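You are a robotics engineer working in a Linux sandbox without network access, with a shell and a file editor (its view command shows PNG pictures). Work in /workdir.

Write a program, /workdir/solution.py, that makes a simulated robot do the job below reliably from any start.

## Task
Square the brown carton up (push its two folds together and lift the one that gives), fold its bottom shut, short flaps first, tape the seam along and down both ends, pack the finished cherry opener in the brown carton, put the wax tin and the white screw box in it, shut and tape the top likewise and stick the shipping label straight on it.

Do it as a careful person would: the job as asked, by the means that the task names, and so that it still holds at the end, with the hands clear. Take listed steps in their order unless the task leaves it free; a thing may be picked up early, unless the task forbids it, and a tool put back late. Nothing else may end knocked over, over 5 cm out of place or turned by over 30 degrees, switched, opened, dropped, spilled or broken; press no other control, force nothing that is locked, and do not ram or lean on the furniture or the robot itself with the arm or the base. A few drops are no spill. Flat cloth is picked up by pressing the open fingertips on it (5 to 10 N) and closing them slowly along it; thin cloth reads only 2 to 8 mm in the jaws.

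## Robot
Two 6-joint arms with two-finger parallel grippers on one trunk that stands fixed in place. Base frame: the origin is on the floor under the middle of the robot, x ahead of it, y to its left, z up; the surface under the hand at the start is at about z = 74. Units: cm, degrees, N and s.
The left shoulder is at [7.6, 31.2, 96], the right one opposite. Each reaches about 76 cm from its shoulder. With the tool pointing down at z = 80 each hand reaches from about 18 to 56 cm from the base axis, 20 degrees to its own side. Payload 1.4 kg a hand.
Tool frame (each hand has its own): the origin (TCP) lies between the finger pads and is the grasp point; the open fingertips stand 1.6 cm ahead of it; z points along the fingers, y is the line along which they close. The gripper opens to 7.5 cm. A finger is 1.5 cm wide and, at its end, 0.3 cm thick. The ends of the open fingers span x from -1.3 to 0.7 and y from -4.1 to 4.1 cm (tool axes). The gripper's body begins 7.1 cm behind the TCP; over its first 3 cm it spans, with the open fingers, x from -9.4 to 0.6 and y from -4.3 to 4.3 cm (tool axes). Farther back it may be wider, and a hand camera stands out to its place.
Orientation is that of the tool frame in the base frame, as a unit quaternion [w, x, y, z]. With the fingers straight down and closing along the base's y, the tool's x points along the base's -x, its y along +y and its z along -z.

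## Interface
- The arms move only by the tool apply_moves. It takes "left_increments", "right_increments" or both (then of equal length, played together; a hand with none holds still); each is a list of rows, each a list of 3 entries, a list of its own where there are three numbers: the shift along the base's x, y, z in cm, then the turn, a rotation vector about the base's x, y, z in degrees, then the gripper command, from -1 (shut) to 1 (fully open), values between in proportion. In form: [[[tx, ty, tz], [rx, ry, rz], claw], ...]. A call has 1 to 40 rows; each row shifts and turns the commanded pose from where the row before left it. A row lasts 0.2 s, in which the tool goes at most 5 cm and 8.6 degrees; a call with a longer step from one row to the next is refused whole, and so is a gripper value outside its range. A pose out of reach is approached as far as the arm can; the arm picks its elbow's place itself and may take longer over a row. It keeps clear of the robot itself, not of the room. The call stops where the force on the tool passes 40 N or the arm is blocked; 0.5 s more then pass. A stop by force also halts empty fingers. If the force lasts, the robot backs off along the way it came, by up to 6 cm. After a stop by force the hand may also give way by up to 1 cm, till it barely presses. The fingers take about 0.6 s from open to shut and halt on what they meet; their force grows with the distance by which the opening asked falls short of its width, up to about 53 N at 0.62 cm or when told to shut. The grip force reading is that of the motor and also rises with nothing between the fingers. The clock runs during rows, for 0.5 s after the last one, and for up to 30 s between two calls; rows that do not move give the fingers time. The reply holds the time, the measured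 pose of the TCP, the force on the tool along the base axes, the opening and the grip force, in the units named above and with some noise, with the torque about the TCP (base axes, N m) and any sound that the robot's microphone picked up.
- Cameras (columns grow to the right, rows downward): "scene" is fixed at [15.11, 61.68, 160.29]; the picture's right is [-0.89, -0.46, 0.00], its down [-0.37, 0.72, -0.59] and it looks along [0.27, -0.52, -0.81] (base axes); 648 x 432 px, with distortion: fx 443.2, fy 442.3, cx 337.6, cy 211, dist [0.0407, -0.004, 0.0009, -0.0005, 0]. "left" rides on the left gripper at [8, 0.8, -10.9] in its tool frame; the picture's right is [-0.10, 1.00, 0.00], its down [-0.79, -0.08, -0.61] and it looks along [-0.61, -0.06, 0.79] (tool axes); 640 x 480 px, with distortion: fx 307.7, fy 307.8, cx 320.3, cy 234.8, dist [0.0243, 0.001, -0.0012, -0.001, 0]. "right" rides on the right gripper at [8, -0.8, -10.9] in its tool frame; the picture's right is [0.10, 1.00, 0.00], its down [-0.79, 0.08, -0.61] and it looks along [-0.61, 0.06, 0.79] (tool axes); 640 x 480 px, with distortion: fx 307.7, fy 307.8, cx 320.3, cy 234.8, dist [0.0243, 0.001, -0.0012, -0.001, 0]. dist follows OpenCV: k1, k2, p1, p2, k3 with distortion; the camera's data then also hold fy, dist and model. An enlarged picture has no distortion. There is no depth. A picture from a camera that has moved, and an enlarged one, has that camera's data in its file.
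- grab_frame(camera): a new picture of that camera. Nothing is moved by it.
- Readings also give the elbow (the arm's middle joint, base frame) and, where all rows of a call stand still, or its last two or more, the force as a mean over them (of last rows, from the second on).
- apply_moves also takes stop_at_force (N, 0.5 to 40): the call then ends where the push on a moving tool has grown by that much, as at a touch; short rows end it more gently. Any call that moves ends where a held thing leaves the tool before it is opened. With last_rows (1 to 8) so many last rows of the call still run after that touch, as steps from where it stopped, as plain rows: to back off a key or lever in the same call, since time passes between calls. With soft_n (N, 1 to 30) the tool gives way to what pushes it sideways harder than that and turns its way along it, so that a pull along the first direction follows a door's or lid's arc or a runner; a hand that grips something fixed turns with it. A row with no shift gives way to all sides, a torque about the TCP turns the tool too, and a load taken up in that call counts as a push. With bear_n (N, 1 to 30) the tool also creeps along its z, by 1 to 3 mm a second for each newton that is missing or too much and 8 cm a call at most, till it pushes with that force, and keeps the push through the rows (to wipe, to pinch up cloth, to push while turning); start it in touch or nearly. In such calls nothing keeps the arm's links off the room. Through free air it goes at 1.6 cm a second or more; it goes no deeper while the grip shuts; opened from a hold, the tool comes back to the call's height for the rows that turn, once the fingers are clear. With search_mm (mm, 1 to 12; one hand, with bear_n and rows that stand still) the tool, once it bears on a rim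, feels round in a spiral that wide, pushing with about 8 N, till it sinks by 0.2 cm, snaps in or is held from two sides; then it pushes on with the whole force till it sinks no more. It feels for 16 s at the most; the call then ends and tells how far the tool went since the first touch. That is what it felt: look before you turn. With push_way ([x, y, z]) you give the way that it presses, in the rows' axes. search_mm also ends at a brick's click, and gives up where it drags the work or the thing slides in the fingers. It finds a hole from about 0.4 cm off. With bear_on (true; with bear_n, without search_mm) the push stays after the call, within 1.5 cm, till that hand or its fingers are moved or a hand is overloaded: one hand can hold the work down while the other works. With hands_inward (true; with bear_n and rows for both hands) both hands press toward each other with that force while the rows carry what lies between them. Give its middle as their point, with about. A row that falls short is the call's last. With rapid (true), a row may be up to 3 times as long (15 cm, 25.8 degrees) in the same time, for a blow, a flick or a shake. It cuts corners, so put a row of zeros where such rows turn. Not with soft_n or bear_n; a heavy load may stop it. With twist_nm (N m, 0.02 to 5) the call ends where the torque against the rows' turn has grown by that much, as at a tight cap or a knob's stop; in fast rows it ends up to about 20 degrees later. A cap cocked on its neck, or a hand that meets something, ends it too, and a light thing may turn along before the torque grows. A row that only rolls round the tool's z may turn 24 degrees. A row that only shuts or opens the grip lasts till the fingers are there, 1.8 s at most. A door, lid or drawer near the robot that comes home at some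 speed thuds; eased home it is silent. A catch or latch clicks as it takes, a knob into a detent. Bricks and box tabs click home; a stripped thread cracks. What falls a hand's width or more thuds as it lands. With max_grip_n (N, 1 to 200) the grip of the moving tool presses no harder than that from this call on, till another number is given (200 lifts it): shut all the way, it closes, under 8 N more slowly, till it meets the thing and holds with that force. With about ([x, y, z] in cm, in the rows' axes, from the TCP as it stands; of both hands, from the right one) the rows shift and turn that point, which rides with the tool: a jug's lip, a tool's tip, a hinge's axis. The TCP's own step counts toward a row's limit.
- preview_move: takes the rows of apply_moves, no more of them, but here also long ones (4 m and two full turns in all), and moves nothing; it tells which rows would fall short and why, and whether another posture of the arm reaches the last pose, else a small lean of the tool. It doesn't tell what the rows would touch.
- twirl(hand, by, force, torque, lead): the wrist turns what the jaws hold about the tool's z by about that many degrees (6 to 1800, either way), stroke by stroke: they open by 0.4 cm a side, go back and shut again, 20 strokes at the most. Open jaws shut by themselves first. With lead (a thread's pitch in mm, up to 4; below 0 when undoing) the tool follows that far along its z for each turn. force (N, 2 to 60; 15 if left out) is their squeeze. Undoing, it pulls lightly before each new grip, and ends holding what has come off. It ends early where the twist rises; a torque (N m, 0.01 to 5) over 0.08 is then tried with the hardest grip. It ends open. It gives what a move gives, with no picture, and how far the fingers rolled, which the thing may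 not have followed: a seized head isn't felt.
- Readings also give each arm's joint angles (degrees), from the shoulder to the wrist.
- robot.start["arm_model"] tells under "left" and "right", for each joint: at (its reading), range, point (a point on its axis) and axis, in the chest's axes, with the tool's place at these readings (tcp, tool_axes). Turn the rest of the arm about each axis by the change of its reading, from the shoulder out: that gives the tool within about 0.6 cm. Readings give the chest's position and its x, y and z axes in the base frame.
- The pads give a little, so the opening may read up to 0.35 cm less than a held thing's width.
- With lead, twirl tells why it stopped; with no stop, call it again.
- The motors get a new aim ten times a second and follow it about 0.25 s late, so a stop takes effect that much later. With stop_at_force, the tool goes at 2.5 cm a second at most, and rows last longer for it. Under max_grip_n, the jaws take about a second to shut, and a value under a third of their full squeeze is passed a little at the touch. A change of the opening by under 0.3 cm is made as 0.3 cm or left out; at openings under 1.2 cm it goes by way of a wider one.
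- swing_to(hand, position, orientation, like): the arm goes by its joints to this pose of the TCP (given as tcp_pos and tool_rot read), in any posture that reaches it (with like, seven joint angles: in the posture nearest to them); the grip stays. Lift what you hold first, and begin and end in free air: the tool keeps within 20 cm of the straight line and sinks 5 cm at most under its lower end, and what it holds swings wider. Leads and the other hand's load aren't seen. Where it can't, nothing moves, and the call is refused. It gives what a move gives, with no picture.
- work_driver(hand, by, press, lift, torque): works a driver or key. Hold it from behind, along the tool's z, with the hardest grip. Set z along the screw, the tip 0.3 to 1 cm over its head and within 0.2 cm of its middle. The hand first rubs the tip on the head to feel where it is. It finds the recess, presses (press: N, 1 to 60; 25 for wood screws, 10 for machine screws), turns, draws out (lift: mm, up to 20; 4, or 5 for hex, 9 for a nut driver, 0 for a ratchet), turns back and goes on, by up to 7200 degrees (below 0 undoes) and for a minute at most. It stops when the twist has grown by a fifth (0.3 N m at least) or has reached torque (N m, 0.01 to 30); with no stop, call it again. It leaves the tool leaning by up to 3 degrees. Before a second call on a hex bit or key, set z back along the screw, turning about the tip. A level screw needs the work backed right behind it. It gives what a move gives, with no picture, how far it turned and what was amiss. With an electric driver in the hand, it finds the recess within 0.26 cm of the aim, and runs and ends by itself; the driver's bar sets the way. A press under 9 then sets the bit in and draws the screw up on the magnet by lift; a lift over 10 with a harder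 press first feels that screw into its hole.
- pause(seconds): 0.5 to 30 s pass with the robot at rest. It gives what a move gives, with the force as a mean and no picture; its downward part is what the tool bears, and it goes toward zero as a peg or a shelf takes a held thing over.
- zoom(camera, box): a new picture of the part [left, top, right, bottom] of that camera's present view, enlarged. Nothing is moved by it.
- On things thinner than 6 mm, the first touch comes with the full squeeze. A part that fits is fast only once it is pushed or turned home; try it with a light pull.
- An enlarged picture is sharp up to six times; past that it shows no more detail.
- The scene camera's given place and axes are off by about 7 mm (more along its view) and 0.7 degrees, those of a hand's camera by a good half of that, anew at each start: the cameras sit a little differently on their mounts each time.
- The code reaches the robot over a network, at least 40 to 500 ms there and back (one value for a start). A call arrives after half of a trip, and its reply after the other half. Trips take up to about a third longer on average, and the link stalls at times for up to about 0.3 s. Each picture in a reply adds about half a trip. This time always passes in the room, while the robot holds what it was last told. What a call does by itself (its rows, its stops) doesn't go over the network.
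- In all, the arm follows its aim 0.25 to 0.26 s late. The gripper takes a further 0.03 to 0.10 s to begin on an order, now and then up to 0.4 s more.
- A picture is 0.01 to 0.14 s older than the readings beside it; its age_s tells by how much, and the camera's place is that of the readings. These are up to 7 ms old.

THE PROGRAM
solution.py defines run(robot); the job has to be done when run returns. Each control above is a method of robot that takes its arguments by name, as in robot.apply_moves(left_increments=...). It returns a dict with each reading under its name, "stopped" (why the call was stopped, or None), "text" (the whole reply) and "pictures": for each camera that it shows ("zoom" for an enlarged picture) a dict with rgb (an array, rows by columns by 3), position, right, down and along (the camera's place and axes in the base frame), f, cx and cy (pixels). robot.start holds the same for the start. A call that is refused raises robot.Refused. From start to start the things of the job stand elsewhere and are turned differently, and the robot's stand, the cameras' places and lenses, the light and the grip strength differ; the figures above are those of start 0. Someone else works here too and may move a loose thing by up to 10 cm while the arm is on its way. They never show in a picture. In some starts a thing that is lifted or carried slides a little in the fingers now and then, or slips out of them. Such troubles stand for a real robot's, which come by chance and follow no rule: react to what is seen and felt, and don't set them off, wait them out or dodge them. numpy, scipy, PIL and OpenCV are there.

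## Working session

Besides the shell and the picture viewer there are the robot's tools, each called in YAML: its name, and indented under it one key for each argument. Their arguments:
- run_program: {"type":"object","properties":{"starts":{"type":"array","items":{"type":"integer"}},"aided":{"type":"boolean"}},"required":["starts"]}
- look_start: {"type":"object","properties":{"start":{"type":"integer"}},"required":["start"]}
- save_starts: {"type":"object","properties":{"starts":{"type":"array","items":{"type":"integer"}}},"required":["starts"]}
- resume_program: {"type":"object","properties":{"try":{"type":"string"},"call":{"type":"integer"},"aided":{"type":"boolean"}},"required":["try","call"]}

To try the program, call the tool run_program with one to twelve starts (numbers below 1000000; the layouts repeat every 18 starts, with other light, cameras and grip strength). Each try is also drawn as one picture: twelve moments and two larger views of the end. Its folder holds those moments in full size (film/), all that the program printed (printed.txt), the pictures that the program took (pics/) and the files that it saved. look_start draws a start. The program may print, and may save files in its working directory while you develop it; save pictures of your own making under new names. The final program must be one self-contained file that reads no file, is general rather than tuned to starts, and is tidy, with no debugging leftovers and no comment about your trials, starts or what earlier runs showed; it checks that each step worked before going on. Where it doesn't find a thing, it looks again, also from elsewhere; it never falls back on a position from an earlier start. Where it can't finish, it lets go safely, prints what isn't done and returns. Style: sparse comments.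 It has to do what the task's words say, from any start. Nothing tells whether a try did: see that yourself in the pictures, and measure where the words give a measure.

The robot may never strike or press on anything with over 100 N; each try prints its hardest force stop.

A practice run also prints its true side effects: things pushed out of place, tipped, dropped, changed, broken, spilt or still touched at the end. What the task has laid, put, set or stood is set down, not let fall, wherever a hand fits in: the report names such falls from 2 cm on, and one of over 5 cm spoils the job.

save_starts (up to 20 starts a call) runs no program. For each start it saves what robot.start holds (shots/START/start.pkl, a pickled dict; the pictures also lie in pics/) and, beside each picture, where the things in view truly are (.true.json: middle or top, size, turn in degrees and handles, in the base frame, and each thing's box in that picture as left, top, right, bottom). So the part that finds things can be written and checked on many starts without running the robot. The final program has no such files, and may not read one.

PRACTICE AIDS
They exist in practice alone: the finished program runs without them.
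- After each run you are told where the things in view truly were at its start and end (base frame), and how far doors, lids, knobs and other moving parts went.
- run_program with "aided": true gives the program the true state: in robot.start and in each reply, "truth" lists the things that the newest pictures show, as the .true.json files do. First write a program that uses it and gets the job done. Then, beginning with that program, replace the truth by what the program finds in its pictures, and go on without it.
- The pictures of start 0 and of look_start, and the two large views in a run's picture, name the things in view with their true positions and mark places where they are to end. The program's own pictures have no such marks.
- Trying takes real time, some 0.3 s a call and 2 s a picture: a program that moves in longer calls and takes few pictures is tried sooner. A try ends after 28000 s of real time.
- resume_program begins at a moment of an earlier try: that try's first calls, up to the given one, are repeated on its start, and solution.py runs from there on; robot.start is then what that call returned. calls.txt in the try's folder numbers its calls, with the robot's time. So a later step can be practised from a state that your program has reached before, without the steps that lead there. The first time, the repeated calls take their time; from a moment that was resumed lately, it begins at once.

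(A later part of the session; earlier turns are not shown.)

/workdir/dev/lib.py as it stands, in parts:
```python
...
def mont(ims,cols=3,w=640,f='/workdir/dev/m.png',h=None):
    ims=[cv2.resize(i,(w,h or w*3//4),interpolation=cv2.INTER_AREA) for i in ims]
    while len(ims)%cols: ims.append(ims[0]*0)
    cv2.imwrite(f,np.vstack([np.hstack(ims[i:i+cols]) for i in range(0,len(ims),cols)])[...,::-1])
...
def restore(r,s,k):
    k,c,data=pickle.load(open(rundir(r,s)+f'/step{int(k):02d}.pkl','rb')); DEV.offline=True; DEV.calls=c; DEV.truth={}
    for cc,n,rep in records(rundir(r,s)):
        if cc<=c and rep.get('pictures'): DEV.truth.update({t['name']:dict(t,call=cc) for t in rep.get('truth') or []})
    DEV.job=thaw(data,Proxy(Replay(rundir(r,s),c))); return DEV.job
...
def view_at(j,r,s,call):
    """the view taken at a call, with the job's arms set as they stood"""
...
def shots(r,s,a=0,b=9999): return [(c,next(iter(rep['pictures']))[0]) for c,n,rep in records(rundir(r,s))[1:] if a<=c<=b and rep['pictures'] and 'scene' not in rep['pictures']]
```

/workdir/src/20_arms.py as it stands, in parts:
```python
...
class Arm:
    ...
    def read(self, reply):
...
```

```bash
cd /workdir && cat src/80_pack.py src/85_label.py src/90_job.py
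```

```text
# ---------------------------------------------------------------- packing

FLOOR = 2 * BOARD
RESTS = at([2.1, 8.1, -8.7], 0, 1.9)  # flat places on the opener, clear of where the short flaps swing
HEIGHTS = vec(26, 22, 19, 16, 12, 8, 4, 1.5)


def grips_on(name):
    """Grips in a thing's frame, with the hand leaning toward its camera, and what each costs."""
    if name == "opener":
        spin, tilt = grid((0, 180), (0, -12, -24))
        return at(-3.5, 0, 3.6) @ rz(spin) @ ry(180 - tilt), np.abs(tilt) ** 0.5 / 5
    spin, askew, tilt, short = grid(np.arange(0, 360, 90), np.arange(-42, 43, 7), (0, 10, 20, 30, 40, 48, 54), (0, 1, 2))
    cost = (tilt / 80) ** 2 + (short * 2 if name == "tin" else short / 4 + (askew / 35) ** 2 + spin % 180 / 600)
    return at(z=1.8 + 0.5 * ramp(tilt, 45, 54)) @ rz(spin + askew) @ at(-short) @ ry(180 - tilt), cost


class Packing(Tape):
    """Lowers the opener to the carton's floor, and sets the small things on it."""

    def way_in(self, arm, name, grip):
        """The best way from above the flaps down to a free place, and its rating. High up, the hand leans toward its shoulder."""
        spots, askew = [FLOOR * EZ], vec(0)
        if name != "opener":
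            spots, askew = pos(self.packed["opener"] @ RESTS), vec(0, -10, 10)
        if "tin" in self.packed:
            tin = pos(self.packed["tin"])
            spots = [p for p in spots if norm(p - tin) > 5.3] + [tin + TIN_HIGH * EZ] * int(abs(tin[1]) < 5.5)
        places = on_table(self.state) @ np.concatenate([at(*p) @ rz(askew - 90 * arm.side - yaw(grip)) for p in spots])
        how = dict(room=1, skip=("arms", name), touch=("top",))
        cost = np.repeat(np.abs(spots) @ (0, 0.07, 0.4), len(askew))
        below, k = self.best(arm, at(z=HEIGHTS[-2:]) @ places[:, None] @ grip, cost, **how)
        pitch, slant, level = (a[:, None] for a in grid(np.arange(0, 25, 6), np.arange(0, 31, 6), (2, 6, 10)))
        share, middle = ramp(HEIGHTS, level, HEIGHTS[0]), at(*pos(places[k]))
        ways = at(0, 0.5 * arm.side * (HEIGHTS > 10), HEIGHTS) @ middle @ rx(-arm.side * slant * share) @ ry(-pitch * share) @ inv(middle) @ places[k] @ grip
        above, k = self.best(arm, ways[:, :-2], (pitch + slant)[:, 0] / 300, **how)
        return above if name == "opener" else min(above, below + 0.5), ways[k]

    def plan_packing(self, name):
        """How well a thing can be packed from where it lies, by which hand, and what each grip then costs."""
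        grips, cost = grips_on(name)
        kinds = np.round(grips[:, 2, 2] + (grips[:, 1, 1] if name == "opener" else 0), 3)
        plans = []
        for arm in self.arms:
            inward = np.zeros(len(grips))
            for kind in set(kinds):
                grip = grips[kinds == kind][cost[kinds == kind].argmin()]
                arm.load = Load(name, inv(grip), *HEFTS[name][2:])
                inward[kinds == kind] = self.way_in(arm, name, grip)[0]
                arm.load = None
            total = cost + np.clip(0.6 - inward, 0, 1)
            plans.append(((self.rate_grips(arm, name, self.place[name] @ grips) - total).max(), arm, total))
        return max(plans, key=lambda plan: plan[0])

    def take_up(self, name):
        """Pick a thing up for packing; one that lies awkwardly is first set down in a handier place."""
        spot, grips = pos(self.find(name, self.left)), grips_on(name)[0]
        if min(distance(spot, solid) for solid in self.room["carton"]) < 11 and self.plan_packing(name)[0] < -0.5:
            self.see_carton()
            self.slide_carton(self.best_spot(self.state[:2] + 5 * unit(self.state[:2] - spot[:2]), self.turns), 1)
        for tries in range(3):
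            merit, arm, cost = self.plan_packing(name)
            self.pick(arm, name, grips, cost, min(HEFTS[name].widths[-1] + 2.6, OPEN))
            if merit > 0.25 or tries == 2:
                return arm
            x, y, spin = grid(np.arange(-15, 13, 3), np.arange(-12, 13, 3), (0, -25, 25))
            places, good = at(x, y) @ self.place[name] @ rz(spin), np.argsort(cost)[:60]
            merits = (self.rate_grips(arm, name, places[:, None] @ grips[good]) - cost[good]).max(1)
            tight = np.maximum(3 - self.gap(apply(places, corners(KINDS[name].bulk)), ()), 0)
            self.put(arm, places, tight + norm(vec(x, y, spin / 5), axis=1) / 80 - merits)

    def pack(self, name):
        arm = next((arm for arm in self.arms if arm.load), None)
        if not arm:
            if name not in self.room and self.see_inside(name):
                return
            if name == "opener":
                self.see_carton()
                self.centre_carton()
            arm = self.take_up(name)
        self.lower_in(arm, name)
        if not self.see_inside(name):
            raise Trouble(f"the {name} is not in the carton")

    def lower_in(self, arm, name):
        self.see_carton()
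        if name == "opener":
            self.see_load(arm, [self.snap(arm)])
        rating, way = self.way_in(arm, name, inv(arm.load.pose))
        if rating < -0.7:
            raise Trouble(f"the {name} does not go in as it is held")
        self.travel(arm, way)
        for poses in np.split(way, [2, 4]):
            self.settle(arm)
            self.move(arm.way(poses), step=1)
            if (arm.pose - arm.goal)[2, 3] > 1.2:
                self.move(arm.way(way[way[:, 2, 3] > arm.goal[2, 3]][::-1]))
                raise Trouble(f"the {name} caught on the carton")
        self.settle(arm)
        self.shift(arm, -HEIGHTS[-1] * EZ, step=1)
        self.let_go(arm, min(arm.opening + 2, OPEN))
        del self.room[name]
        self.move(arm.way(way[::-1]))

    def see_inside(self, name):
        """Whether a patch of the thing's colour shows in the carton; its place there is noted."""
        floor, spots = on_table(self.state), vec(*np.meshgrid(np.arange(-7.5, 8, 0.5), np.arange(-14, 14.5, 0.5)), FLOOR + 3)
        colour, views = {"opener": cherry, "tin": lemon, "box": white_or_blue}[name], []
        free = name == "opener" or distance(spots, placed(self.packed["opener"], [TRUCK])[0]) > 0.3
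        for arm in self.arms:
            views.append(self.look(arm, apply(floor, spots[::56, ::30].reshape(-1, 3)), (30, 42), EZ, 14, ("carton",)))
            share = cv2.blur(shown(views, colour, apply(floor, spots))[0] * free, (7, 7), borderType=cv2.BORDER_CONSTANT)
            if share.max() > 0.6:
                lengthwise = at(z=FLOOR) @ rz(90 * np.sign(yaw(self.place[name])))
                self.packed[name] = lengthwise if name == "opener" else at(*spots[share > share.max() - 0.1].mean(0) - 1.1 * EZ)
                self.note_carton()
                return True
        return False


# ---------------------------------------------------------------- labelling

PINCHED, DROOP = -4.1, 12
LABEL_SPOT = at(WIDE / 4 + 0.1, 0, BOARD / 2 - LABEL_RISE) @ rz(90)


def label_grips(aside, askew, roll, pitch=0, droop=DROOP):
    return at(PINCHED, aside, LABEL_RISE) @ ry(-droop) @ rz(askew) @ ry(90 + pitch) @ rz(roll) @ BY_TIP


class Labelling(Packing):
    """The right hand pinches the label where it stands out of its feeder and lays it on; the left presses it down."""

    def label_ways(self, grips):
        """For each grip and slope, the way that sets the free edge on the carton and lowers the pinched end; and the slopes' costs."""
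        slopes = np.arange(24, 70, 6)[:, None]
        now = slopes + (10 - slopes) * vec(0, 0, 0, 0.5, 1)
        bent = at(5.7, 0, LABEL_RISE + vec(5, 1.5, 0, 0, 0)) @ ry(now) @ at(PINCHED - 5.7) @ ry(slopes - now) @ at(-PINCHED, 0, -LABEL_RISE)
        return self.mouth @ LABEL_SPOT @ bent @ grips[..., None, None, :, :], slopes[:, 0] / 60

    def take_label(self, arm):
        place = self.find("label", arm)
        self.room["feeder"] = placed(place, [FEEDER])
        pinch = grid((-2, 0, 2), np.arange(-80, 41, 10), (-90, 90))
        laying, cost = self.label_ways(label_grips(*pinch))
        merit = (merit_of(self.rate(arm, laying[:, :, ::4], 1, skip=("arms",), width=0, touch=("carton",)).min(2)) - cost).max(1)
        pitch = np.arange(5, 46, 5)[:, None]
        ways = place @ at([-4, 0]) @ label_grips(*pinch, pitch, 0).reshape(-1, 1, 4, 4)
        cost = np.abs(pinch[0]) / 10 + np.abs(pinch[1]) / 100 + (pitch / 45) ** 2 - merit
        k = self.choose(arm, ways, cost.ravel(), width=3, skip=("label", "arms"), touch=("feeder",), room=1.5)
        self.travel(arm, ways[k], 3)
        self.settle(arm)
        self.move(arm.way(ways[k, 1]), step=0.7)
        self.grasp(arm, "label")
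        self.hold(arm, "label", label_grips(*pinch)[k % len(merit)])
        self.move(arm.way(at(*along(place, vec([-1.5, -3], 0, [4, 11])).T) @ arm.goal), step=0.7)

    def presser_poses(self, ys, ups):
        return self.mouth @ at(LABEL_SPOT[0, 3], ys, ups) @ lean(self.left, 90, 30)

    def press_label(self, y):
        self.move(self.left.way(self.presser_poses(y, [2.5, 0.5, 0.3]), np.outer([0, 1, 8], -EZ)), step=0.8)

    def lay_label(self, arm):
        ways, cost = self.label_ways(inv(arm.load.pose))
        k = self.choose(arm, ways, cost, skip=("arms",), touch=("carton",), room=1)
        self.travel(arm, ways[k])
        self.settle(arm)
        self.see_load(arm, [self.look(self.left, corners(placed(arm.pose @ arm.load.pose, [LABEL])), (22, 30), vec(0, 0.5, 1), 20)])
        way = self.label_ways(inv(arm.load.pose))[0][k]
        self.travel(self.left, self.presser_poses(8, 4), 4)
        self.move(arm.way(way[:2], point=apply(arm.load.pose, vec(5.7, 0, LABEL_RISE))), step=1)
        self.settle(*self.arms, within=0.2)
        arm.load = None
        self.move(arm.way(way[2:]), step=0.5)
        self.press_label(4.2)
        self.grip(arm, 1.5)
        back = -unit(arm.goal[:3, 2] * (1, 1, 0) + EY)
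        self.move(arm.way(at(*vec(5 * back, 8 * back + 4 * EZ)) @ arm.goal), step=0.7)
        self.shift(self.left, 3 * EZ)

    def see_label(self):
        """Whether the label lies straight on the carton's top."""
        spot = self.mouth @ LABEL_SPOT
        view = self.look(self.right, corners(placed(spot, [LABEL])), (22, 32), skip=("carton",))
        x, match = fit([view], lambda x: {white: placed(spot @ at(*x[:2]) @ rz(x[2]), [LABEL])}, (0, 0, 0), (2, 2, 10), (40, 24, 12, 6, 4))
        return match > 0.5 and abs(x[2]) < 10

    def stick_label(self):
        self.see_carton()
        if "label" in self.room or not (self.right.load or self.see_label()):
            self.take_label(self.right)
        if self.right.load:
            self.lay_label(self.right)
        self.travel(self.left, self.presser_poses(4.2, 3.3), 4)
        for y in np.linspace(4.2, -4.6, 5):
            self.press_label(y)
            self.shift(self.left, 2.5 * EZ)
        self.rest(self.left)
        if not self.see_label():
            raise Trouble("the label is not straight on the carton")


class Job(Labelling):
    @property
    def troubles(self):
        return Trouble, self.robot.Refused

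    def steps(self):
        return [("look round", self.look_round), ("square the carton up", self.square_up),
                ("turn its bottom up", lambda: self.turn_carton(1)),
                ("fold the bottom's short flaps", self.fold_short_flaps),
                ("fold the bottom's long flaps", self.fold_long_flaps),
                ("tape the bottom", self.tape_seam), ("turn the carton upright", self.turn_upright),
                ("pack the opener", lambda: self.pack("opener")), ("put the tin in", lambda: self.pack("tin")),
                ("put the screw box in", lambda: self.pack("box")),
                ("fold the top's short flaps", self.fold_short_flaps),
                ("fold the top's long flaps", self.fold_long_flaps),
                ("tape the top", self.tape_seam), ("stick the label on", self.stick_label)]

    def work(self, first=0):
        steps = self.steps()
        for k in range(first, len(steps)):
            try:
                self.attempt(k, steps[k][1])
            except self.troubles as trouble:
                print(f"Stopped: {trouble}. Not done: " + "; ".join(name for name, _ in steps[k:]) + ".")
                break
        self.clear_hands()

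    def clear_hands(self):
        """Set down whatever is still held and draw both arms away."""
        for arm in self.arms:
            if arm.load:
                name = arm.load.name
                spots = at(*grid(*[np.arange(-12, 13, 3)] * 2))
                with suppress(*self.troubles):
                    if name == "gun":
                        self.bring_gun(ON_TABLE)
                    else:
                        self.put(arm, spots @ self.place[name], norm(pos(spots), axis=1) / 20)
        for arm in self.arms * 2:
            with suppress(*self.troubles):
                self.rest(arm)

    def attempt(self, k, step):
        for left in reversed(range(6)):
            try:
                return step()
            except self.troubles as trouble:
                self.back_off(trouble)
                if not left:
                    raise

    def back_off(self, trouble):
        """Stop pushing, free the empty hands, and draw each back where it is most in the clear."""
        for arm in self.arms:
            arm.relax()
            if self.has_lost(arm) or arm.load and isinstance(trouble, Slipped) and arm.opening < 0.5:
                self.lose(arm)
            if not arm.load:
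                arm.width = min(arm.opening + 2, OPEN)
        with suppress(*self.troubles):
            self.move(*[arm.way(arm.goal) for arm in self.arms], step=0.5)
        for arm in self.arms:
            ways = at(*(unit(self.random.randn(200, 1, 3) + EZ) * np.c_[[1, 2.5, 4]]).transpose(2, 0, 1)) @ arm.pose
            with suppress(*self.troubles):
                if self.rate(arm, arm.pose[None])[0] < 0.5:
                    self.move(arm.way(ways[self.rate(arm, ways, 4).sum(1).argmax()]), step=1)
                self.anchor(arm)


def run(robot):
    Job(robot).work()
```

```bash
cd /workdir && cat src/60_carton.py
```

```text
# ---------------------------------------------------------------- the carton

WORK_SPOT = vec(37, 0)
RISE = {1: HIGH / 2 + FLAP, 0: LYING, -1: HIGH / 2 + BOARD}  # by quarter turns: bottom up, lying, upright
SHEAR, FLAPS, LONG_FLAPS, SHORT_FLAPS = 3, [4, 5, 6, 7], [4, 6], [5, 7]
FORK = 2.0  # with one fingertip on the table, this opening sets the other level with the raised fold


def lean(arm, pitch, inward, camera=1):
    """A hand set by its fingertips, leaning in from its own side, the camera outside (1) or inside (-1)."""
    return ry(pitch) @ rz(-arm.side * inward) @ ry(90) @ rz(90 * arm.side * camera) @ BY_TIP


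def lower_fold(shear, x):
    return at(x, (LONG + WIDE * sincos(shear)[1]) / 2)


def edge_points(solids):
    ends = np.vstack([corners([solid])[solid.edges] for solid in solids])
    points = np.linspace(ends[:, 0], ends[:, 1], 7).reshape(-1, 3)
    return points[np.unique(np.round(points / 1.5), axis=0, return_index=True)[1]]


class Carton(Eyes):
    """Shapes and turns the carton. Its state: x, y, yaw, shear, and the four flaps of the end in work."""

    def __init__(self, robot):
        super().__init__(robot)
        self.state, self.turns, self.sealed, self.packed, self.doubted = None, 0, False, {}, None

    def look_round(self):
        self.state = np.r_[self.survey(), FLAT, np.zeros(4)]

    def shape(self, shear, flaps):
        return carton_solids(shear, *(([90] * 4, flaps) if self.sealed else (flaps, [0] * 4)))

    def standing(self, state, turns):
        return placed(on_table(state) @ at(z=RISE[turns]) @ ry(90 * turns), self.shape(state[SHEAR], state[FLAPS]))

    def note_carton(self, part=slice(0), value=0):
        self.state[part] = value
        self.room["carton"] = self.standing(self.state, self.turns)
        for name, pose in self.packed.items():
            self.room["carton"] += placed(on_table(self.state) @ pose, KINDS[name].bulk)

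    @property
    def mouth(self):
        """The middle of the upper end, at the long flaps' hinges."""
        return on_table(self.state) @ at(z=RISE[self.turns] + HIGH / 2)

    def long_flap(self, side):
        return 5 + side * self.turns

    def flap_angle(self, views, solids, flap, expected):
        """The angle at which a flap's rim lies best on the edges of brown patches."""
        own, end, length = solids[3 * (flap - 4) + 1 + self.sealed], 2 * self.sealed - 1, (LONG, WIDE)[flap % 2]
        rim = np.vstack([vec(FLAP, np.linspace(0.8, length - 0.8, 20)), vec(*grid(np.linspace(3, 7.6, 6), (0.15, length - 0.15)))])
        angles = np.arange(-6, 103, 3)
        rim, face = (apply(own.frame @ ry(end * (expected - angles)), vec(end * p[:, 0], p[:, 1], 0))
                     for p in (rim, np.clip(rim, 0.8, (FLAP - 0.7, length - 0.8))))
        total, count = 0, 0
        for view in views:
            uv, eye = view.project(rim), pos(view.pose)
            seen = (sample(view.hidden, uv, 1.0) == 0) & (norm(rim - eye, axis=2) > 15)
            seen &= ~np.any([behind(rim, eye, solid) for solid in solids if solid is not own], 0)
            total += (seen * sample(view.edges(), uv) * sample(brown(*view.tones()), view.project(face))).sum(1)
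            count += seen.sum(1)
        shut = 0.6 * (angles == 90) * (expected > 75)  # a shut flap shows hardly any rim
        score = np.maximum(total / np.maximum(count, 12), shut) + 0.1 * ramp(np.abs(angles - expected), 16, 8)
        weight = ramp(score - score.max(), -0.15, 0) * (np.abs(angles - angles[score.argmax()]) < 10)
        return weight @ angles / weight.sum()

    def fit_carton(self, views, state, turns, flaps=(), shear=2, reaches=(36, 24, 14, 8, 5, 4)):
        """The state that fits the views best, and the match. Each camera may wobble a little."""
        cameras = [view.pose for view in views]
        inside = [block((-7.5, 7.5), (-14, 14), (1, HIGH))] if turns else []

        def model(x):
            for view, camera, wobble in zip(views, cameras, x[8:].reshape(-1, 3)):
                view.pose = camera @ at(z=-30) @ turn(wobble) @ at(z=30)
            return {brown: self.standing(x, turns) + placed(on_table(x), inside)}

        wobbles = np.tile((0.25, 0.25, 0.4), len(views))
        spread = np.r_[3, 3, 8, shear, np.ones(4), wobbles]
        x, match = fit(views, model, np.r_[state, 0 * wobbles], spread, reaches)
        if len(flaps):
            x[flaps] = [self.flap_angle(views, model(x)[brown], flap, x[flap]) for flap in flaps]
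            x, match = fit(views, model, np.r_[x[:8], 0 * wobbles], spread, reaches[1:])
        model(np.r_[state, 0 * wobbles])
        return x[:8], match

    def see_carton(self, flaps=(), shears=(), tipped=False, glances=()):
        """Measure the carton and the flaps named, and return the views. It may have other shears, or have tipped."""
        eyes = [arm for arm in self.arms if not arm.load] * 2
        sides = [turns for turns in RISE if tipped and turns != self.turns and (self.sealed or turns >= 0)]
        guesses = [(np.r_[self.state[:3] + shift, shear, self.state[FLAPS]], turns)
                   for shift in sorted(vec(*grid([0, -8, 8], [0, -8, 8], [0, -30, 30])), key=norm)
                   for turns in (self.turns, *sides) for shear in (self.state[SHEAR], *shears)]
        for span, count, least in (((32, 46), len(guesses) // 3, 0.72), ((40, 55), len(guesses), 0.58)):
            views = [self.look(arm, corners(self.room["carton"]), span, vec(x, 0.6 * arm.side, 0.9), 30, ("carton",))
                     for arm, x in zip(eyes, (0, -0.45))] + list(glances)
            best = (0,)
            for k, (state, turns) in enumerate(guesses[:count]):
                if best[0] < 0.75:
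                    state, match = self.fit_carton(views, state, turns, flaps, 15 if shears else 1 if self.sealed else 4)
                    best = max(best, (match - 0.05 * (turns != self.turns) - 0.02 * (k > 0), state, turns), key=lambda b: b[0])
            if best[0] > least:
                _, self.state, self.turns = best
                self.note_carton()
                return views
        raise Trouble("the carton was not found")

    def confirm_carton(self):
        """A last glance from where the hands hover. A doubt that a full look has laid to rest is not raised again."""
        views = [self.snap(arm) for arm in self.arms if not arm.load]
        state, match = self.fit_carton(views, self.state, self.turns, reaches=(30, 16, 10, 7))
        doubted, self.doubted = self.doubted, None
        if (match < 0.4 or norm(state[:2] - self.state[:2]) > 2.3) and (doubted is None or norm(doubted - self.state[:2]) > 1):
            self.doubted = self.state[:2].copy()
            raise Trouble("the carton is not where it was")

    def gap(self, points, skip=("carton",)):
        """The least gap between each stack of points and what stands on or over the table."""
        solids = [PLATFORM] + [s for name, parts in self.room.items() if name not in ("top", *skip) for s in parts]
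        return np.min([distance(points, solid).min(-1) for solid in solids], 0)

    def footing(self, spots):
        """By how much the standing carton would keep within the table's near edge at each spot."""
        return apply(inv(self.place["table"]), spots)[..., 0] + TABLE_HALF[0] - LYING

    def fold_pose(self, arm, frame, shear, gap=0, fork=FORK):
        """The left fingertips on the lower fold, which is the frame's origin; the right ones on the fold that rises."""
        if arm is self.left:
            slant = np.interp(shear, (20, 95, 120), (22, 35, 58))
            return frame @ at(0, 0.3 + gap, 0.15 + 0.7 * ramp(shear, 25, 50)) @ rx(-slant) @ DOWN @ BY_TIP
        s, c = sincos(shear)
        fold = frame @ at(0, -LONG - WIDE * c - gap, BOARD + WIDE * s - (0 if fork else 0.7))
        return fold @ rx(np.interp(shear, (12, 110), (21, 50)) if fork else 5) @ DOWN @ BY_TIP @ at(y=-fork / 2 - 0.3)

    def rate_folds(self, frames, shears, fork=FORK):
        return np.min([self.rate(arm, self.fold_pose(arm, frames[:, None], vec(*shears), 0.9, fork), 1.5,
                                 skip=("carton", "arms", "top"), width=width) for arm, width in zip(self.arms, (0, fork))], (0, 2))

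    def along_folds(self, spots, shears, fork=FORK):
        """How well the hands can work the folds at each spot, and where along them; near their ends a finger may slip off."""
        xs = vec(-5, -4, -2.5, 0, 2.5, 4, 5)
        merits = np.array([self.rate_folds(spots @ lower_fold(shears[0], x), shears, fork) - 0.3 * (x / 5) ** 4 for x in xs])
        return merits.max(0), xs[merits.argmax(0)]

    def pinch(self, frames, shear, force, press=0, gap=0):
        s, c = sincos(shear)
        push = unit(vec(0, LONG + WIDE * c, -WIDE * s)) * vec(force)
        self.move(self.left.way(self.fold_pose(self.left, frames, shear, gap), vec(0, -push[..., 1], -press)),
                  self.right.way(self.fold_pose(self.right, frames, shear, gap, self.right.width),
                                 push - vec(0, 0, press * ramp(shear, 10, 4))), step=0.8)

    def take_folds(self, shear, fork, x):
        """Set the fingertips against both folds; returns the lower fold's frame."""
        frame = on_table(self.state) @ lower_fold(shear, x)
        for arm, width in zip(self.arms, (0, fork)):
            self.travel(arm, at(z=7) @ self.fold_pose(arm, frame, shear, 0.9, fork), width)
        self.confirm_carton()
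        self.pinch(frame, shear, 0, 3, 0.9)
        if max((arm.pose - arm.goal)[2, 3] for arm in self.arms) > 0.9:
            raise Trouble("a fingertip came down on something")
        self.pinch(frame @ at(y=0.9), shear, vec(0, 7), 3)
        return frame @ at(y=0.9)

    def leave_folds(self, frame, shear, x):
        self.note_carton(slice(4), (*pos(frame @ inv(lower_fold(shear, x)))[:2], yaw(frame), shear))
        self.move(*[arm.way(at(0, arm.side, [1, 3]) @ arm.goal) for arm in self.arms])

    def square_up(self):
        shears = FLAT, 30, 60, 88
        self.see_carton(shears=shears)
        if self.state[SHEAR] < 7:
            self.slide_flat()
        if self.state[SHEAR] < 81:
            self.bend_walls(FLAT if self.state[SHEAR] < 7 else self.state[SHEAR])
            self.see_carton(shears=shears)
        if self.state[SHEAR] < 81:
            raise Trouble("the carton is not square")

    def slide_flat(self):
        """Bring the flat carton to where there is room to raise it."""
        spots = on_table(np.c_[self.state[:3], grid(np.arange(29, 44), self.state[1] + np.arange(-10, 11), np.arange(-8, 9, 4))])
        x = self.along_folds(spots[:1], [FLAT], 0)[1][0]
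        sweep = edge_points(sum((placed(at(0, y, LYING), carton_solids(shear)) for y, shear in ((0, FLAT), (-4, FLAT), (WIDE / 2, 90))), []))
        merit = np.min([self.along_folds(spots, (FLAT, 30, 60))[0], self.rate_folds(spots @ lower_fold(FLAT, x), [FLAT], 0) + 0.3,
                        self.gap(apply(spots, sweep)) / 2, self.footing(pos(spots))], 0)
        k = np.argmax(merit - (norm(pos(spots)[:, :2] - (WORK_SPOT[0], self.state[1]), axis=1) + np.abs(yaw(spots))) / 50)
        if merit[0] < merit[k] - 0.2:
            first, last = self.take_folds(FLAT, 0, x), spots[k] @ lower_fold(FLAT, x)
            self.pinch(at(z=[0.7, 0.7, 0, 0]) @ [first, last, last, last], FLAT, vec(7, 7, 7, 0))
            self.leave_folds(last, FLAT, x)
            self.see_carton(shears=[30])

    def bend_walls(self, shear):
        """Push the two folds together, lift the one that gives, and bend the walls past square, since they spring back."""
        x = self.along_folds(on_table(self.state)[None], (shear, 30, 60))[1][0]
        frame = self.take_folds(shear, FORK, x)
        squeeze = (10, 20, 35, 60, 130), (20, 14, 9, 7, 5)
        angles = np.linspace(shear, max(shear, 45), 14)
        self.pinch(frame, angles, np.interp(angles, *squeeze), 2 * ramp(angles, 35, 15))
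        if not -4.5 < norm(pos(self.left.pose - self.right.pose)) - norm(pos(self.left.goal - self.right.goal)) < 2.2:
            self.pinch(frame, angles[::-1], 6)
            raise Trouble("the folds did not give")

        shifts = np.arange(-14.0, 1)
        merit = np.minimum(self.rate_folds(at(y=shifts) @ frame, [130]), self.rate_folds(at(0, shifts, 3) @ frame, [86]))
        shift = shifts[np.argmax(merit - np.abs(frame[1, 3] - LONG / 2 + shifts - WORK_SPOT[1]) / 25)]
        angles = np.linspace(angles[-1], 127, 20)
        frames = at(y=shift * ramp(angles, angles[0], 108)) @ frame
        self.pinch(frames, angles, np.interp(angles, *squeeze))
        self.pause(7)
        self.pinch(frames[-1], vec(116, 106, 96, 86), vec(4, 3, 2, 0))
        self.leave_folds(frames[-1], 88, x)

    def best_spot(self, near, turns):
        """The nearest spot that leaves room round the square carton."""
        shifts = vec(*grid(np.arange(-8, 9, 0.5), np.arange(-4, 5)), 0)
        spots, points = vec(*near[:2], 0) + shifts, edge_points(self.standing(np.r_[0, 0, 0, 90, self.state[FLAPS]], turns))
        room = np.minimum(self.gap(points + spots[:, None]), 2 * self.footing(spots))
        return spots[np.argmax(np.minimum(room, 3) - 0.1 * norm(shifts, axis=1))]

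    def centre_carton(self, within=2.5):
        self.slide_carton(self.best_spot(WORK_SPOT, self.turns), within)

    def slide_carton(self, spot, within):
        if norm(spot[:2] - self.state[:2]) > within or abs(self.state[2]) > 2.5 * within:
            self.carry(spot, self.turns)

    def turning_spots(self, near, turns):
        """Where the next quarter turn is best begun and ended."""
        best = (-9,)
        for spot in [near] + sorted(vec(*grid([34, 37, 40], [-6, -3, 0, 3])), key=lambda p: norm(p - WORK_SPOT)):
            if best[0] < 0.55:
                ends = self.best_spot(spot, self.turns), self.best_spot(spot, turns)
                best = max(best, (self.plan_carry(*ends, turns)[0], ends), key=lambda b: b[0])
        return best[1]

    def turn_carton(self, turns):
        self.see_carton(tipped=True)
        while self.turns != turns:
            wanted = self.turns + np.sign(turns - self.turns)
            start, end = self.turning_spots(self.state, wanted)
            if self.plan_carry(self.state[:3], end, wanted)[0] < 0.4:
                self.slide_carton(start, 1)
            self.carry(end, wanted)
            if self.turns != wanted:
                raise Trouble("the carton did not turn over")

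    def turn_upright(self):
        self.sealed = True
        self.note_carton(FLAPS, 0)
        self.turn_carton(-1)

    def plan_carry(self, start, end, turns):
        """How well both open hands can take the carton from spot to spot with at most a quarter turn, and their ways."""
        turning = turns - self.turns
        shares = vec(0, 0, 0.25, 0.5, 0.75, 1, 1)
        tilts, points = ry(90 * (self.turns + turning * shares)), edge_points(self.shape(90, self.state[FLAPS]))
        lift = vec(0, 2, 2, 2, 2, 2, 0) * abs(turning)
        path = on_table((start + np.outer(shares, end - start)).T) @ at(z=lift - apply(tilts, points)[..., 2].min(1)) @ tilts
        shifts = np.arange(-6, 6.1, 0.5)[:, None]
        gaps = np.minimum(self.gap(apply(at(shifts * (lift > 0)) @ path, points)), 2.5)
        shifts = shifts[(gaps - 0.1 * np.abs(shifts)).argmax(0), 0]
        path = at(shifts) @ path @ inv(tilts[3]) @ at(z=2.5 if turning else 1)

        path = path[[0, 0, 0, 1, 2, 3, 4, 5, 6, 6, 6]]
        apart, squeeze = np.r_[2, np.zeros(9), 2], np.r_[0, 0, np.ones(7), 0, 0]
        pitch, inward, camera = grid(np.arange(50, 101, 5), (50, 56, 63, 72), (-1, 1))
        rating, ways = gaps.max(0).min() / 1.5, []
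        for arm in self.arms:
            options = path @ at(y=arm.side * (LONG / 2 + 0.6 + apart)) @ lean(arm, pitch, inward + 2 * camera, camera)[:, None]
            push = squeeze[:, None] * (0.7 * EZ - 8 * arm.side * path[:, :3, 1])
            own, k = self.best(arm, options, push=push, skip=("carton", "arms"), width=OPEN)
            rating, ways = min(rating, own), ways + [(arm, options[k], push)]
        return rating, ways

    def carry(self, spot, turns):
        rating, ways = self.plan_carry(self.state[:3], spot, turns)
        if rating < -0.3:
            raise Trouble("there is no room to take hold of the carton")
        for arm, poses, _ in ways:
            self.travel(arm, poses[0], OPEN)
        self.confirm_carton()
        self.settle(*self.arms, within=0.3)
        self.move(*[arm.way(poses, push) for arm, poses, push in ways], step=1.0, spin=4)
        self.turns, tipped = turns, turns != self.turns
        self.note_carton(slice(3), spot)
        self.see_carton(tipped=tipped)

    def fold_short_flaps(self):
        """Both at once, and far past level, since they spring back."""
        self.see_carton(SHORT_FLAPS)
        self.centre_carton()
        angles = np.r_[-15:165:10, 166]
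        s, c = sincos(angles)
        ways = []
        for arm in self.arms:
            tips = at(0, arm.side * (LONG / 2 - 6 * s + 0.5 * c), 6 * c + 0.5 * s - 0.3)
            ways.append(self.mouth @ tips @ lean(arm, 85, np.interp(angles, (0, 60, 100, 135, 180), (50, 40, 30, 15, -3))))
            self.travel(arm, ways[-1][0], 0)
        self.confirm_carton()
        self.move(*[arm.way(way, along(self.mouth, vec(0, -2 * arm.side * c, -2 * s))) for arm, way in zip(self.arms, ways)], step=1.3)
        self.pause(6)
        self.move(*[arm.way(way[angles > 30][::-1]) for arm, way in zip(self.arms, ways)])
        self.note_carton(SHORT_FLAPS, 92)
        self.move(*[arm.way(at(0, 4 * arm.side, 2) @ arm.goal) for arm in self.arms])
        self.see_carton(SHORT_FLAPS)
        if self.state[SHORT_FLAPS].min() < 82:
            raise Trouble("a short flap stands up")

    def fold_long_flaps(self):
        self.see_carton(LONG_FLAPS)
        for side in (1, -1):
            flap = self.long_flap(side)
            if self.state[flap] < 42:
                self.centre_carton()
                self.crease(side, max(self.state[flap], 0))
                self.see_carton([flap])
            if self.state[flap] < 42:
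                raise Trouble("a long flap stands up")

    def crease(self, side, angle):
        """Fold the near (-1) or far (1) long flap with one hand, while the other props the opposite wall."""
        (arm, prop), hinge = self.arms[::-side], self.mouth @ at(side * LYING)

        def on_flap(angle, gap=0.3):
            (s, c), radius = sincos(angle), np.interp(angle, (45, 90), (6.4, 5.2))
            return hinge @ at(side * (gap * c - radius * s), 0, radius * c + gap * s), along(hinge, vec(-side * c, 0, -s))

        tips, normals = on_flap(np.r_[angle, np.linspace(angle, 90, 7), 90], np.r_[4.3, [0.3] * 7, 7])
        overhang, slant = grid(np.arange(0, 41, 5), np.arange(25, 46, 5))
        hands, cost = lean(arm, 90 - side * overhang, slant), (np.abs(overhang - 30) + np.abs(slant - 35)) / 60
        push = normals * np.c_[[0, 6, *[10] * 6, 0]]
        hand = hands[self.choose(arm, tips @ hands[:, None], cost, push=push, skip=("carton", "arms"), width=0)]
        hold = self.prop_poses(prop, -side, push * (-1, -1, 0), arm.aimed_balls(tips @ hand, push))
        self.travel(prop, hold[0], 0)
        self.travel(arm, tips[0] @ hand, 0)
        self.confirm_carton()
        self.settle(*self.arms, within=0.3)

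        def press(angle, force):
            tip, normal = on_flap(angle)
            self.move(arm.way(tip @ hand, force * normal), prop.way(hold[1], force * normal * (-1, -1, 0)), step=0.9)
            x, _, z = apply(inv(hinge) @ arm.pose, TIP)
            return np.degrees(np.arctan2(-side * x, z)) + 3

        force, angle = 6, press(angle, 2.5)
        for _ in range(24):  # the crease gives all at once, so push no harder than it takes to keep it going
            last, angle = angle, press(min(angle + 12, 90), force)
            force = min(force + min(0.08 * (10 - angle + last), 0.7), 13)
            if angle > 75:
                press(90, 9)
                self.pause(10)
                break
        self.move(arm.way(on_flap(min(angle, 90), 7)[0] @ hand), prop.way(hold[0]))
        self.note_carton(self.long_flap(side), 0.62 * min(angle, 84))

    def prop_poses(self, arm, side, push, balls):
        """Before and on the near or far wall, clear of the other arm's balls at each push."""
        pitch, slant, roll = grid(np.arange(30, 111, 10), np.arange(15, 76, 10), np.arange(0, 181, 30))
        spots = self.mouth @ at(side * (LYING + vec(2.5, 0.5)), 0, -1.5)
        options = spots @ (lean(arm, pitch, slant) @ at(*TIP) @ rz(-arm.side * roll) @ BY_TIP)[:, None]
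        apart = ball_gap(*arm.aimed_balls(options[:, 1:], push), *balls).min(1)
        return options[self.choose(arm, options, np.maximum(0.5 - apart, 0), push=-8 * side * EX, skip=("arms",), width=0, touch=("carton",), room=1)]
```

```bash
cd /workdir && cat dev/lib.py dev/build.py dev/hooks.py | head -220; ls runs/093_start50 | head -30; tail -30 runs/093_start50/printed.txt
```

```text
import glob,pickle,json,sys,time,os
for _f in sorted(glob.glob('/workdir/src/[0-9]*.py')): exec(compile(open(_f).read(),_f,'exec'))
time.sleep=lambda t: None
np.set_printoptions(precision=2,suppress=True,linewidth=200)
def load(f):
    c=json.load(open(f[:-4]+'.json')); c['rgb']=cv2.imread(f)[...,::-1]; return c
def draw(v,solids,im=None,col=(255,0,255)):
    im=v.rgb.copy() if im is None else im
    cs,_=cv2.findContours(v.paint(solids).astype(np.uint8),cv2.RETR_LIST,cv2.CHAIN_APPROX_NONE); cv2.drawContours(im,cs,-1,col,1); return im
def mont(ims,cols=3,w=640,f='/workdir/dev/m.png',h=None):
    ims=[cv2.resize(i,(w,h or w*3//4),interpolation=cv2.INTER_AREA) for i in ims]
    while len(ims)%cols: ims.append(ims[0]*0)
    cv2.imwrite(f,np.vstack([np.hstack(ims[i:i+cols]) for i in range(0,len(ims),cols)])[...,::-1])
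def layout(k):
    T={}
    for s in (k,k+18):
        for f in glob.glob(f'/workdir/shots/{s}/pics/*.true.json'):
            for t in json.load(open(f))['things']: T.setdefault(t['name'],t)
    if os.path.exists(f'/workdir/dev/truth{k}.json'):
        for n,t in json.load(open(f'/workdir/dev/truth{k}.json')).items(): T.setdefault(n,t)
    return T
def hooks():
    for f in ('hooks.py','probes.py'):
        if os.path.exists('/workdir/dev/'+f): exec(compile(open('/workdir/dev/'+f).read(),f,'exec'),globals())
def records(d):
    R=[]; f=open(d+'/rec.pkl','rb')
    while True:
        try: c,n,r=pickle.load(f)
        except Exception: break
        if n=='sent': R[-1][2]['sent']=r
        else: R.append((c,n,r))
    files=sorted(glob.glob(d+'/pics/*.png'),key=lambda f:int(os.path.basename(f).split('_')[0])); P=[p for c,n,r in R[1:] for p in r['pictures'].values()]
    for p,f in zip(P,files[len(files)-len(P):]): p['file']=f
    return R
class Replay:
    Refused=KeyError
    def __init__(s,d,call=0): R=records(d); s.start=R[0][2]; s.R=[r for r in R[1:] if r[0]>call]; s.last=s.start
    def apply_moves(s,**k):
        if not s.R: raise SystemExit
        if s.R[0][1] in('apply_moves','pause','swing_to'): s.last=s.R.pop(0)[2]; return s.last
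        return dict(s.last,stopped=None)
    pause=swing_to=apply_moves
    def grab_frame(s,camera,**k):
        while s.R and s.R[0][1] in('apply_moves','pause','swing_to'): DEV.job.take(dict(s.apply_moves(),stopped=None))
        if not s.R: raise SystemExit
        c,n,r=s.R.pop(0); DEV.calls=c-1
        return dict(r,pictures={n:dict(p,rgb=cv2.imread(p['file'])[...,::-1]) for n,p in r['pictures'].items()})
def rundir(r,s): return f'/workdir/runs/{int(r):03d}_start{s}'
def restore(r,s,k):
    k,c,data=pickle.load(open(rundir(r,s)+f'/step{int(k):02d}.pkl','rb')); DEV.offline=True; DEV.calls=c; DEV.truth={}
    for cc,n,rep in records(rundir(r,s)):
        if cc<=c and rep.get('pictures'): DEV.truth.update({t['name']:dict(t,call=cc) for t in rep.get('truth') or []})
    DEV.job=thaw(data,Proxy(Replay(rundir(r,s),c))); return DEV.job
hooks()
def crop(v,solids,pad=1.25,out=400,over=None):
    uv=v.project(corners(solids)); c=(uv.min(0)+uv.max(0))/2; k=min(8,out/((uv.max(0)-uv.min(0))*(1,4/3)).max()/pad)
    import copy; w=copy.copy(v); o=vec(out/2,out*3/8)-c*k
    w.rgb=cv2.warpAffine(v.rgb,np.array([[k,0,o[0]],[0,k,o[1]]]),(out,out*3//4)); w.f=v.f*k; w.mid=v.mid*k+o; w.rim=w.rgb[...,0]>0; im=None
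    for s,col in zip([solids] if over is None else over,[(255,0,255),(0,255,0),(255,0,0),(0,255,255)]*9): im=draw(w,s,im,col)
    return w.rgb if im is None else im
def visible(v,solids): return (sample(v.hidden,v.project(corners(solids)),1.)==0).mean()
def cal(s): return thaw(open(f'/tmp/cal{s}.pkl','rb').read(),None)
STARTS=(0,1,2,3,4,5,7,10,11,13,15,16)
def gather(r,s,k,upto=9999):
    """replay a step and keep every view, with copies of the job's state at that time"""
    import copy
    global say
    j=restore(r,s,k); V={}; old=Job.snap; keep=say; say=lambda *a: None
    def snap(s,a):
        v=old(s,a); V[DEV.calls]=v; v.place=dict(s.place); v.state=None if s.state is None else s.state.copy(); v.turns=s.turns; v.loads=[(a.pose,a.load) for a in s.arms]; v.truth=dict(DEV.truth)
        if DEV.calls>=upto: raise SystemExit
        return v
    Job.snap=snap
    try: j.work(k)
    except SystemExit: pass
    Job.snap=old; say=keep; return j,V
def rectify(v,T,xs,ys,k=20,step=2):
    X,Y=np.meshgrid(np.arange(*xs,1/k),np.arange(ys[1],ys[0],-1/k)); im=sample(v.rgb,v.project(apply(T,vec(X,Y,0)))).astype(np.uint8).copy()
    for x in range(xs[0],xs[1],step):
        for y in range(ys[0],ys[1],step): cv2.circle(im,((x-xs[0])*k,(ys[1]-y)*k),2 if x%10==0 and y%10==0 else 1,(255,255,0) if x*y==0 else (255,0,0),-1)
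    return im
def show(im): cv2.imwrite('/workdir/dev/m.png',im[...,::-1])
def view_at(j,r,s,call):
    """the view taken at a call, with the job's arms set as they stood"""
    for c,n,rep in records(rundir(r,s)):
        if c>call: break
        if rep.get('pictures') and rep.get('truth'): DEV.truth.update({t['name']:dict(t,call=c) for t in rep['truth']})
        if 'sent' in rep:
            for a,S in zip(j.arms,rep['sent']): a.sent=None if rep['stopped'] else S; a.read(rep); a.relax()
        last=rep
    DEV.calls=call
    if not last.get('pictures'): return
    n,p=next(iter(last['pictures'].items()))
    class R:
        def grab_frame(s,camera): return dict(pictures={n:dict(p,rgb=cv2.imread(p['file'])[...,::-1])})
    keep=j.robot; j.robot=R(); v=Eyes.snap(j,getattr(j,n)); j.robot=keep; return v
def shots(r,s,a=0,b=9999): return [(c,next(iter(rep['pictures']))[0]) for c,n,rep in records(rundir(r,s))[1:] if a<=c<=b and rep['pictures'] and 'scene' not in rep['pictures']]
"""build.py [final] [extra.py ...] [from=RUN:START:STEP] [stop=K] [v]"""
import sys,glob,pickle,base64,zlib,os
src=''.join(open(f).read() for f in sorted(glob.glob('/workdir/src/[0-9]*.py')))
A=sys.argv[1:]
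if 'final' not in A:
    src="import os; os.environ['OPENBLAS_NUM_THREADS']='1'; "+src+open('/workdir/dev/hooks.py').read()
    if os.path.exists('/workdir/dev/probes.py'): src+=open('/workdir/dev/probes.py').read()
    for a in A:
        if a.endswith('.py'): src+=open('/workdir/dev/'+a).read()
        if a=='v': src+='DEV.verbose=True\n'
        if a.startswith('stop='): src+=f'DEV.stop={a[5:]}\n'
        if a.startswith('from='):
            r,s,k=a[5:].split(':'); d=f'{int(r):03d}_start{s}'; st=pickle.load(open(f'/workdir/runs/{d}/step{int(k):02d}.pkl','rb'))
            src+=f'DEV.resume=pickle.loads(zlib.decompress(base64.b64decode({base64.b64encode(zlib.compress(pickle.dumps(st)))!r})))\n'; print('resume',d,'call',st[1])
compile(src,'s','exec'); open('/workdir/solution.py','w').write(src); print(len(src.splitlines()),'lines')
import subprocess
r=subprocess.run(['/workdir/dev/py','-c','''
import runpy,ast,builtins
G=runpy.run_path("/workdir/solution.py"); T=ast.parse(open("/workdir/solution.py").read())
N=list(ast.walk(T))
known=set(G)|set(dir(builtins))|{n.id for n in N if isinstance(n,ast.Name) and not isinstance(n.ctx,ast.Load)}|{n.arg for n in N if isinstance(n,ast.arg)}|{getattr(n,"name",0) for n in N}
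bad={n.id for n in N if isinstance(n,ast.Name)}-known
A={n.attr for n in N if isinstance(n,ast.Attribute) and isinstance(n.ctx,ast.Store)}|set(dir(G["Job"]))|set(dir(G["Arm"]))|set(dir(G["View"]))
bad|={n.attr for n in N if isinstance(n,ast.Attribute) and getattr(n.value,"id",0) in("self","arm")}-A
if bad: print("UNDEFINED",bad)
'''],capture_output=True,text=True); print((r.stdout+r.stderr)[-600:],end='')


# ======================= development hooks =======================
import pickle, io, time, base64, zlib, traceback, sys, os
cv2.setNumThreads(1)
np.set_printoptions(precision=1,suppress=True,linewidth=250)
class DEV: calls=0; resume=None; truth={}; job=None; log=None; t=0; stop=None; verbose=False; offline=False; start=None; t0=time.process_time()
def say(*a): print(' '.join(' '.join(str(round(float(x),2)) if isinstance(x,(float,np.floating)) else str(x) for x in a).split()).replace('[ ','['),flush=True)
def freeze(job):
    G=globals()
    class P(pickle.Pickler):
        def persistent_id(s,o):
            if o is job.robot: return 'robot'
            n=getattr(o,'__name__',None) if callable(o) else None
            if n and G.get(n) is o: return n
    f=io.BytesIO(); P(f).dump(job); return f.getvalue()
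def thaw(data,robot):
    class U(pickle.Unpickler):
        def persistent_load(s,n): return robot if n=='robot' else globals()[n]
    job=U(io.BytesIO(data)).load(); keep=Eyes.__init__; Eyes.__init__=lambda s,r: None
    job.__dict__={**Job(robot).__dict__,**job.__dict__}; Eyes.__init__=keep
    if job.gun_home is None: job.gun_home=HERE
    return job
class Proxy:
    def __init__(s,robot): s.r=robot; s.start=robot.start; s.Refused=robot.Refused; s.note('start',{},robot.start)
    def note(s,name,kw,rep):
        DEV.t=rep.get('t',DEV.t)
        if rep.get('truth') and rep.get('pictures'): DEV.truth.update({t['name']:dict(t,call=DEV.calls) for t in rep['truth']})
        if DEV.offline: return
        if DEV.log is None: DEV.log=open('rec.pkl','wb')
        r=dict(rep); r['pictures']={n:{k:v for k,v in p.items() if k!='rgb' or name=='start'} for n,p in (rep.get('pictures') or {}).items()}
        pickle.dump((DEV.calls,name,r),DEV.log); DEV.log.flush()
    def __getattr__(s,name):
        f=getattr(s.r,name)
        def g(**kw):
            rep=f(**kw); DEV.calls+=1; s.note(name,kw,rep); return rep
        return g
_take=Motion.take
def take(self,reply):
    if 'sent' in reply:
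        for a,s in zip(self.arms,reply['sent']): a.sent=s
    if not DEV.offline: pickle.dump((DEV.calls,'sent',[a.sent for a in self.arms]),DEV.log)
    h=reply.get('heard')
    if reply['stopped'] or (h and str(h)!='rip') or 'out of reach' in reply['text']:
        say(f'#{DEV.calls}',(reply['stopped'] or '')[:70],h or '','REACH' if 'out of reach' in reply['text'] else '','<'.join(f'{f.name}' for f in traceback.extract_stack()[-3:-7:-1]))
    _take(self,reply)
    if DEV.verbose: say(f'#{DEV.calls}',*[x for a in self.arms for x in (a.name[0],apply(a.pose,a.point),'e',apply(a.pose,a.point)-apply(a.goal,a.point),'F',a.felt().round(0),a.opening)],h or '')
Motion.take=take
_attempt=Job.attempt
def checkpoint(self,k):
    if not DEV.offline: pickle.dump((k,DEV.calls,freeze(self)),open(f'step{k:02d}.pkl','wb'))
def attempt(self,k,step):
    checkpoint(self,k)
    if DEV.stop is not None and k>=DEV.stop: say('halt at',k,f'#{DEV.calls} t{DEV.t:.0f} cpu{time.process_time()-DEV.t0:.0f}'); raise SystemExit
    say(f'== {k} {self.steps()[k][0]} #{DEV.calls} t{DEV.t:.0f} cpu{time.process_time()-DEV.t0:.0f}')
    _attempt(self,k,step)
    if k==len(self.steps())-1: checkpoint(self,k+1); say(f'== end #{DEV.calls} t{DEV.t:.0f} cpu{time.process_time()-DEV.t0:.0f}')
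Job.attempt=attempt
def run(robot):
    try:
        if DEV.resume:
            k,DEV.calls,data=DEV.resume; DEV.job=job=thaw(data,Proxy(robot))
        else: k=0; DEV.job=job=Job(Proxy(robot))
        if DEV.start: k=DEV.start(job,k)
        if k is not None: job.work(k)
    except SystemExit: pass
    except Exception: print(traceback.format_exc()[-1500:])
    if not DEV.offline: print(' '*2500)
calls.txt
film
film.png
pics
printed.txt
rec.pkl
solution.py
#222 locate gun False
#224 locate gun False
#226 locate gun False
#228 locate gun False
#228 !! the gun was not found find<step
#235 locate gun False
#237 locate gun False
#239 locate gun False
#241 locate gun False
#243 locate gun False
#245 locate gun False
#247 locate gun False
#247 !! the gun was not found find<step
#254 locate gun False
#256 locate gun False
#258 locate gun False
#260 locate gun False
#262 locate gun False
#264 locate gun False
#266 locate gun False
#266 !! the gun was not found find<step
#273 locate gun False
#275 locate gun False
#277 locate gun False
#279 locate gun False
#281 locate gun False
#283 locate gun False
#285 locate gun False
#285 !! the gun was not found find<step
                                                                                                                                                                                                                                                                                                                                                                                                                                                                                                                                                                                                                                                                                                                                                                                                                                                                                                                                                                                                                                                                                                                                                                                                                                                                            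                                                                                                                                                                                                                                                                                                                                                                                                                                                                                                                                                                                                                                                                                                                                                                                                                                                                                                                                                                                                                                                                                                                                                                                                                                                                                                                        
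```

```bash
cd /workdir && head -20 runs/093_start50/printed.txt | cut -c1-200; cat > /tmp/a.py <<'E'
exec(open('/workdir/dev/lib.py').read())
j=restore(90,50,5)
S=shots(93,50,193,212); print(S)
V=[view_at(j,93,50,c) for c,_ in S]
mont([v.rgb for v in V[:6]],3,500)
E
dev/py /tmp/a.py
```

```text
#170 locate gun 0.3,-0.4,0
#174 picked gun r t0 y0 w2.18 0 0 2 [-0.2 0. -0.6]
#178 load r [-0.2 0.2 -0.1] [0.3 0.8 0.3] m1.00 roller [0.7 11.9 27.1] e [0.4 0.5 -0.4]
#185 passed l(-27 z0 0 9 x1) o2.18
#189 !! the gun slipped move<grip
dropped {'centre': [31.3, 28.5, 79.3], 'yaw': -172.0, 'tilt': 174, 'call': 193}
#197 locate gun False
#199 locate gun False
#201 locate gun False
#203 locate gun False
#205 locate gun False
#207 locate gun False
#209 locate gun False
#209 !! the gun was not found find<step
#216 locate gun False
#218 locate gun False
#220 locate gun False
#222 locate gun False
#224 locate gun False
#226 locate gun False
[(195, 'l'), (197, 'l'), (199, 'l'), (201, 'l'), (203, 'r'), (205, 'r'), (207, 'r'), (209, 'r')]
```

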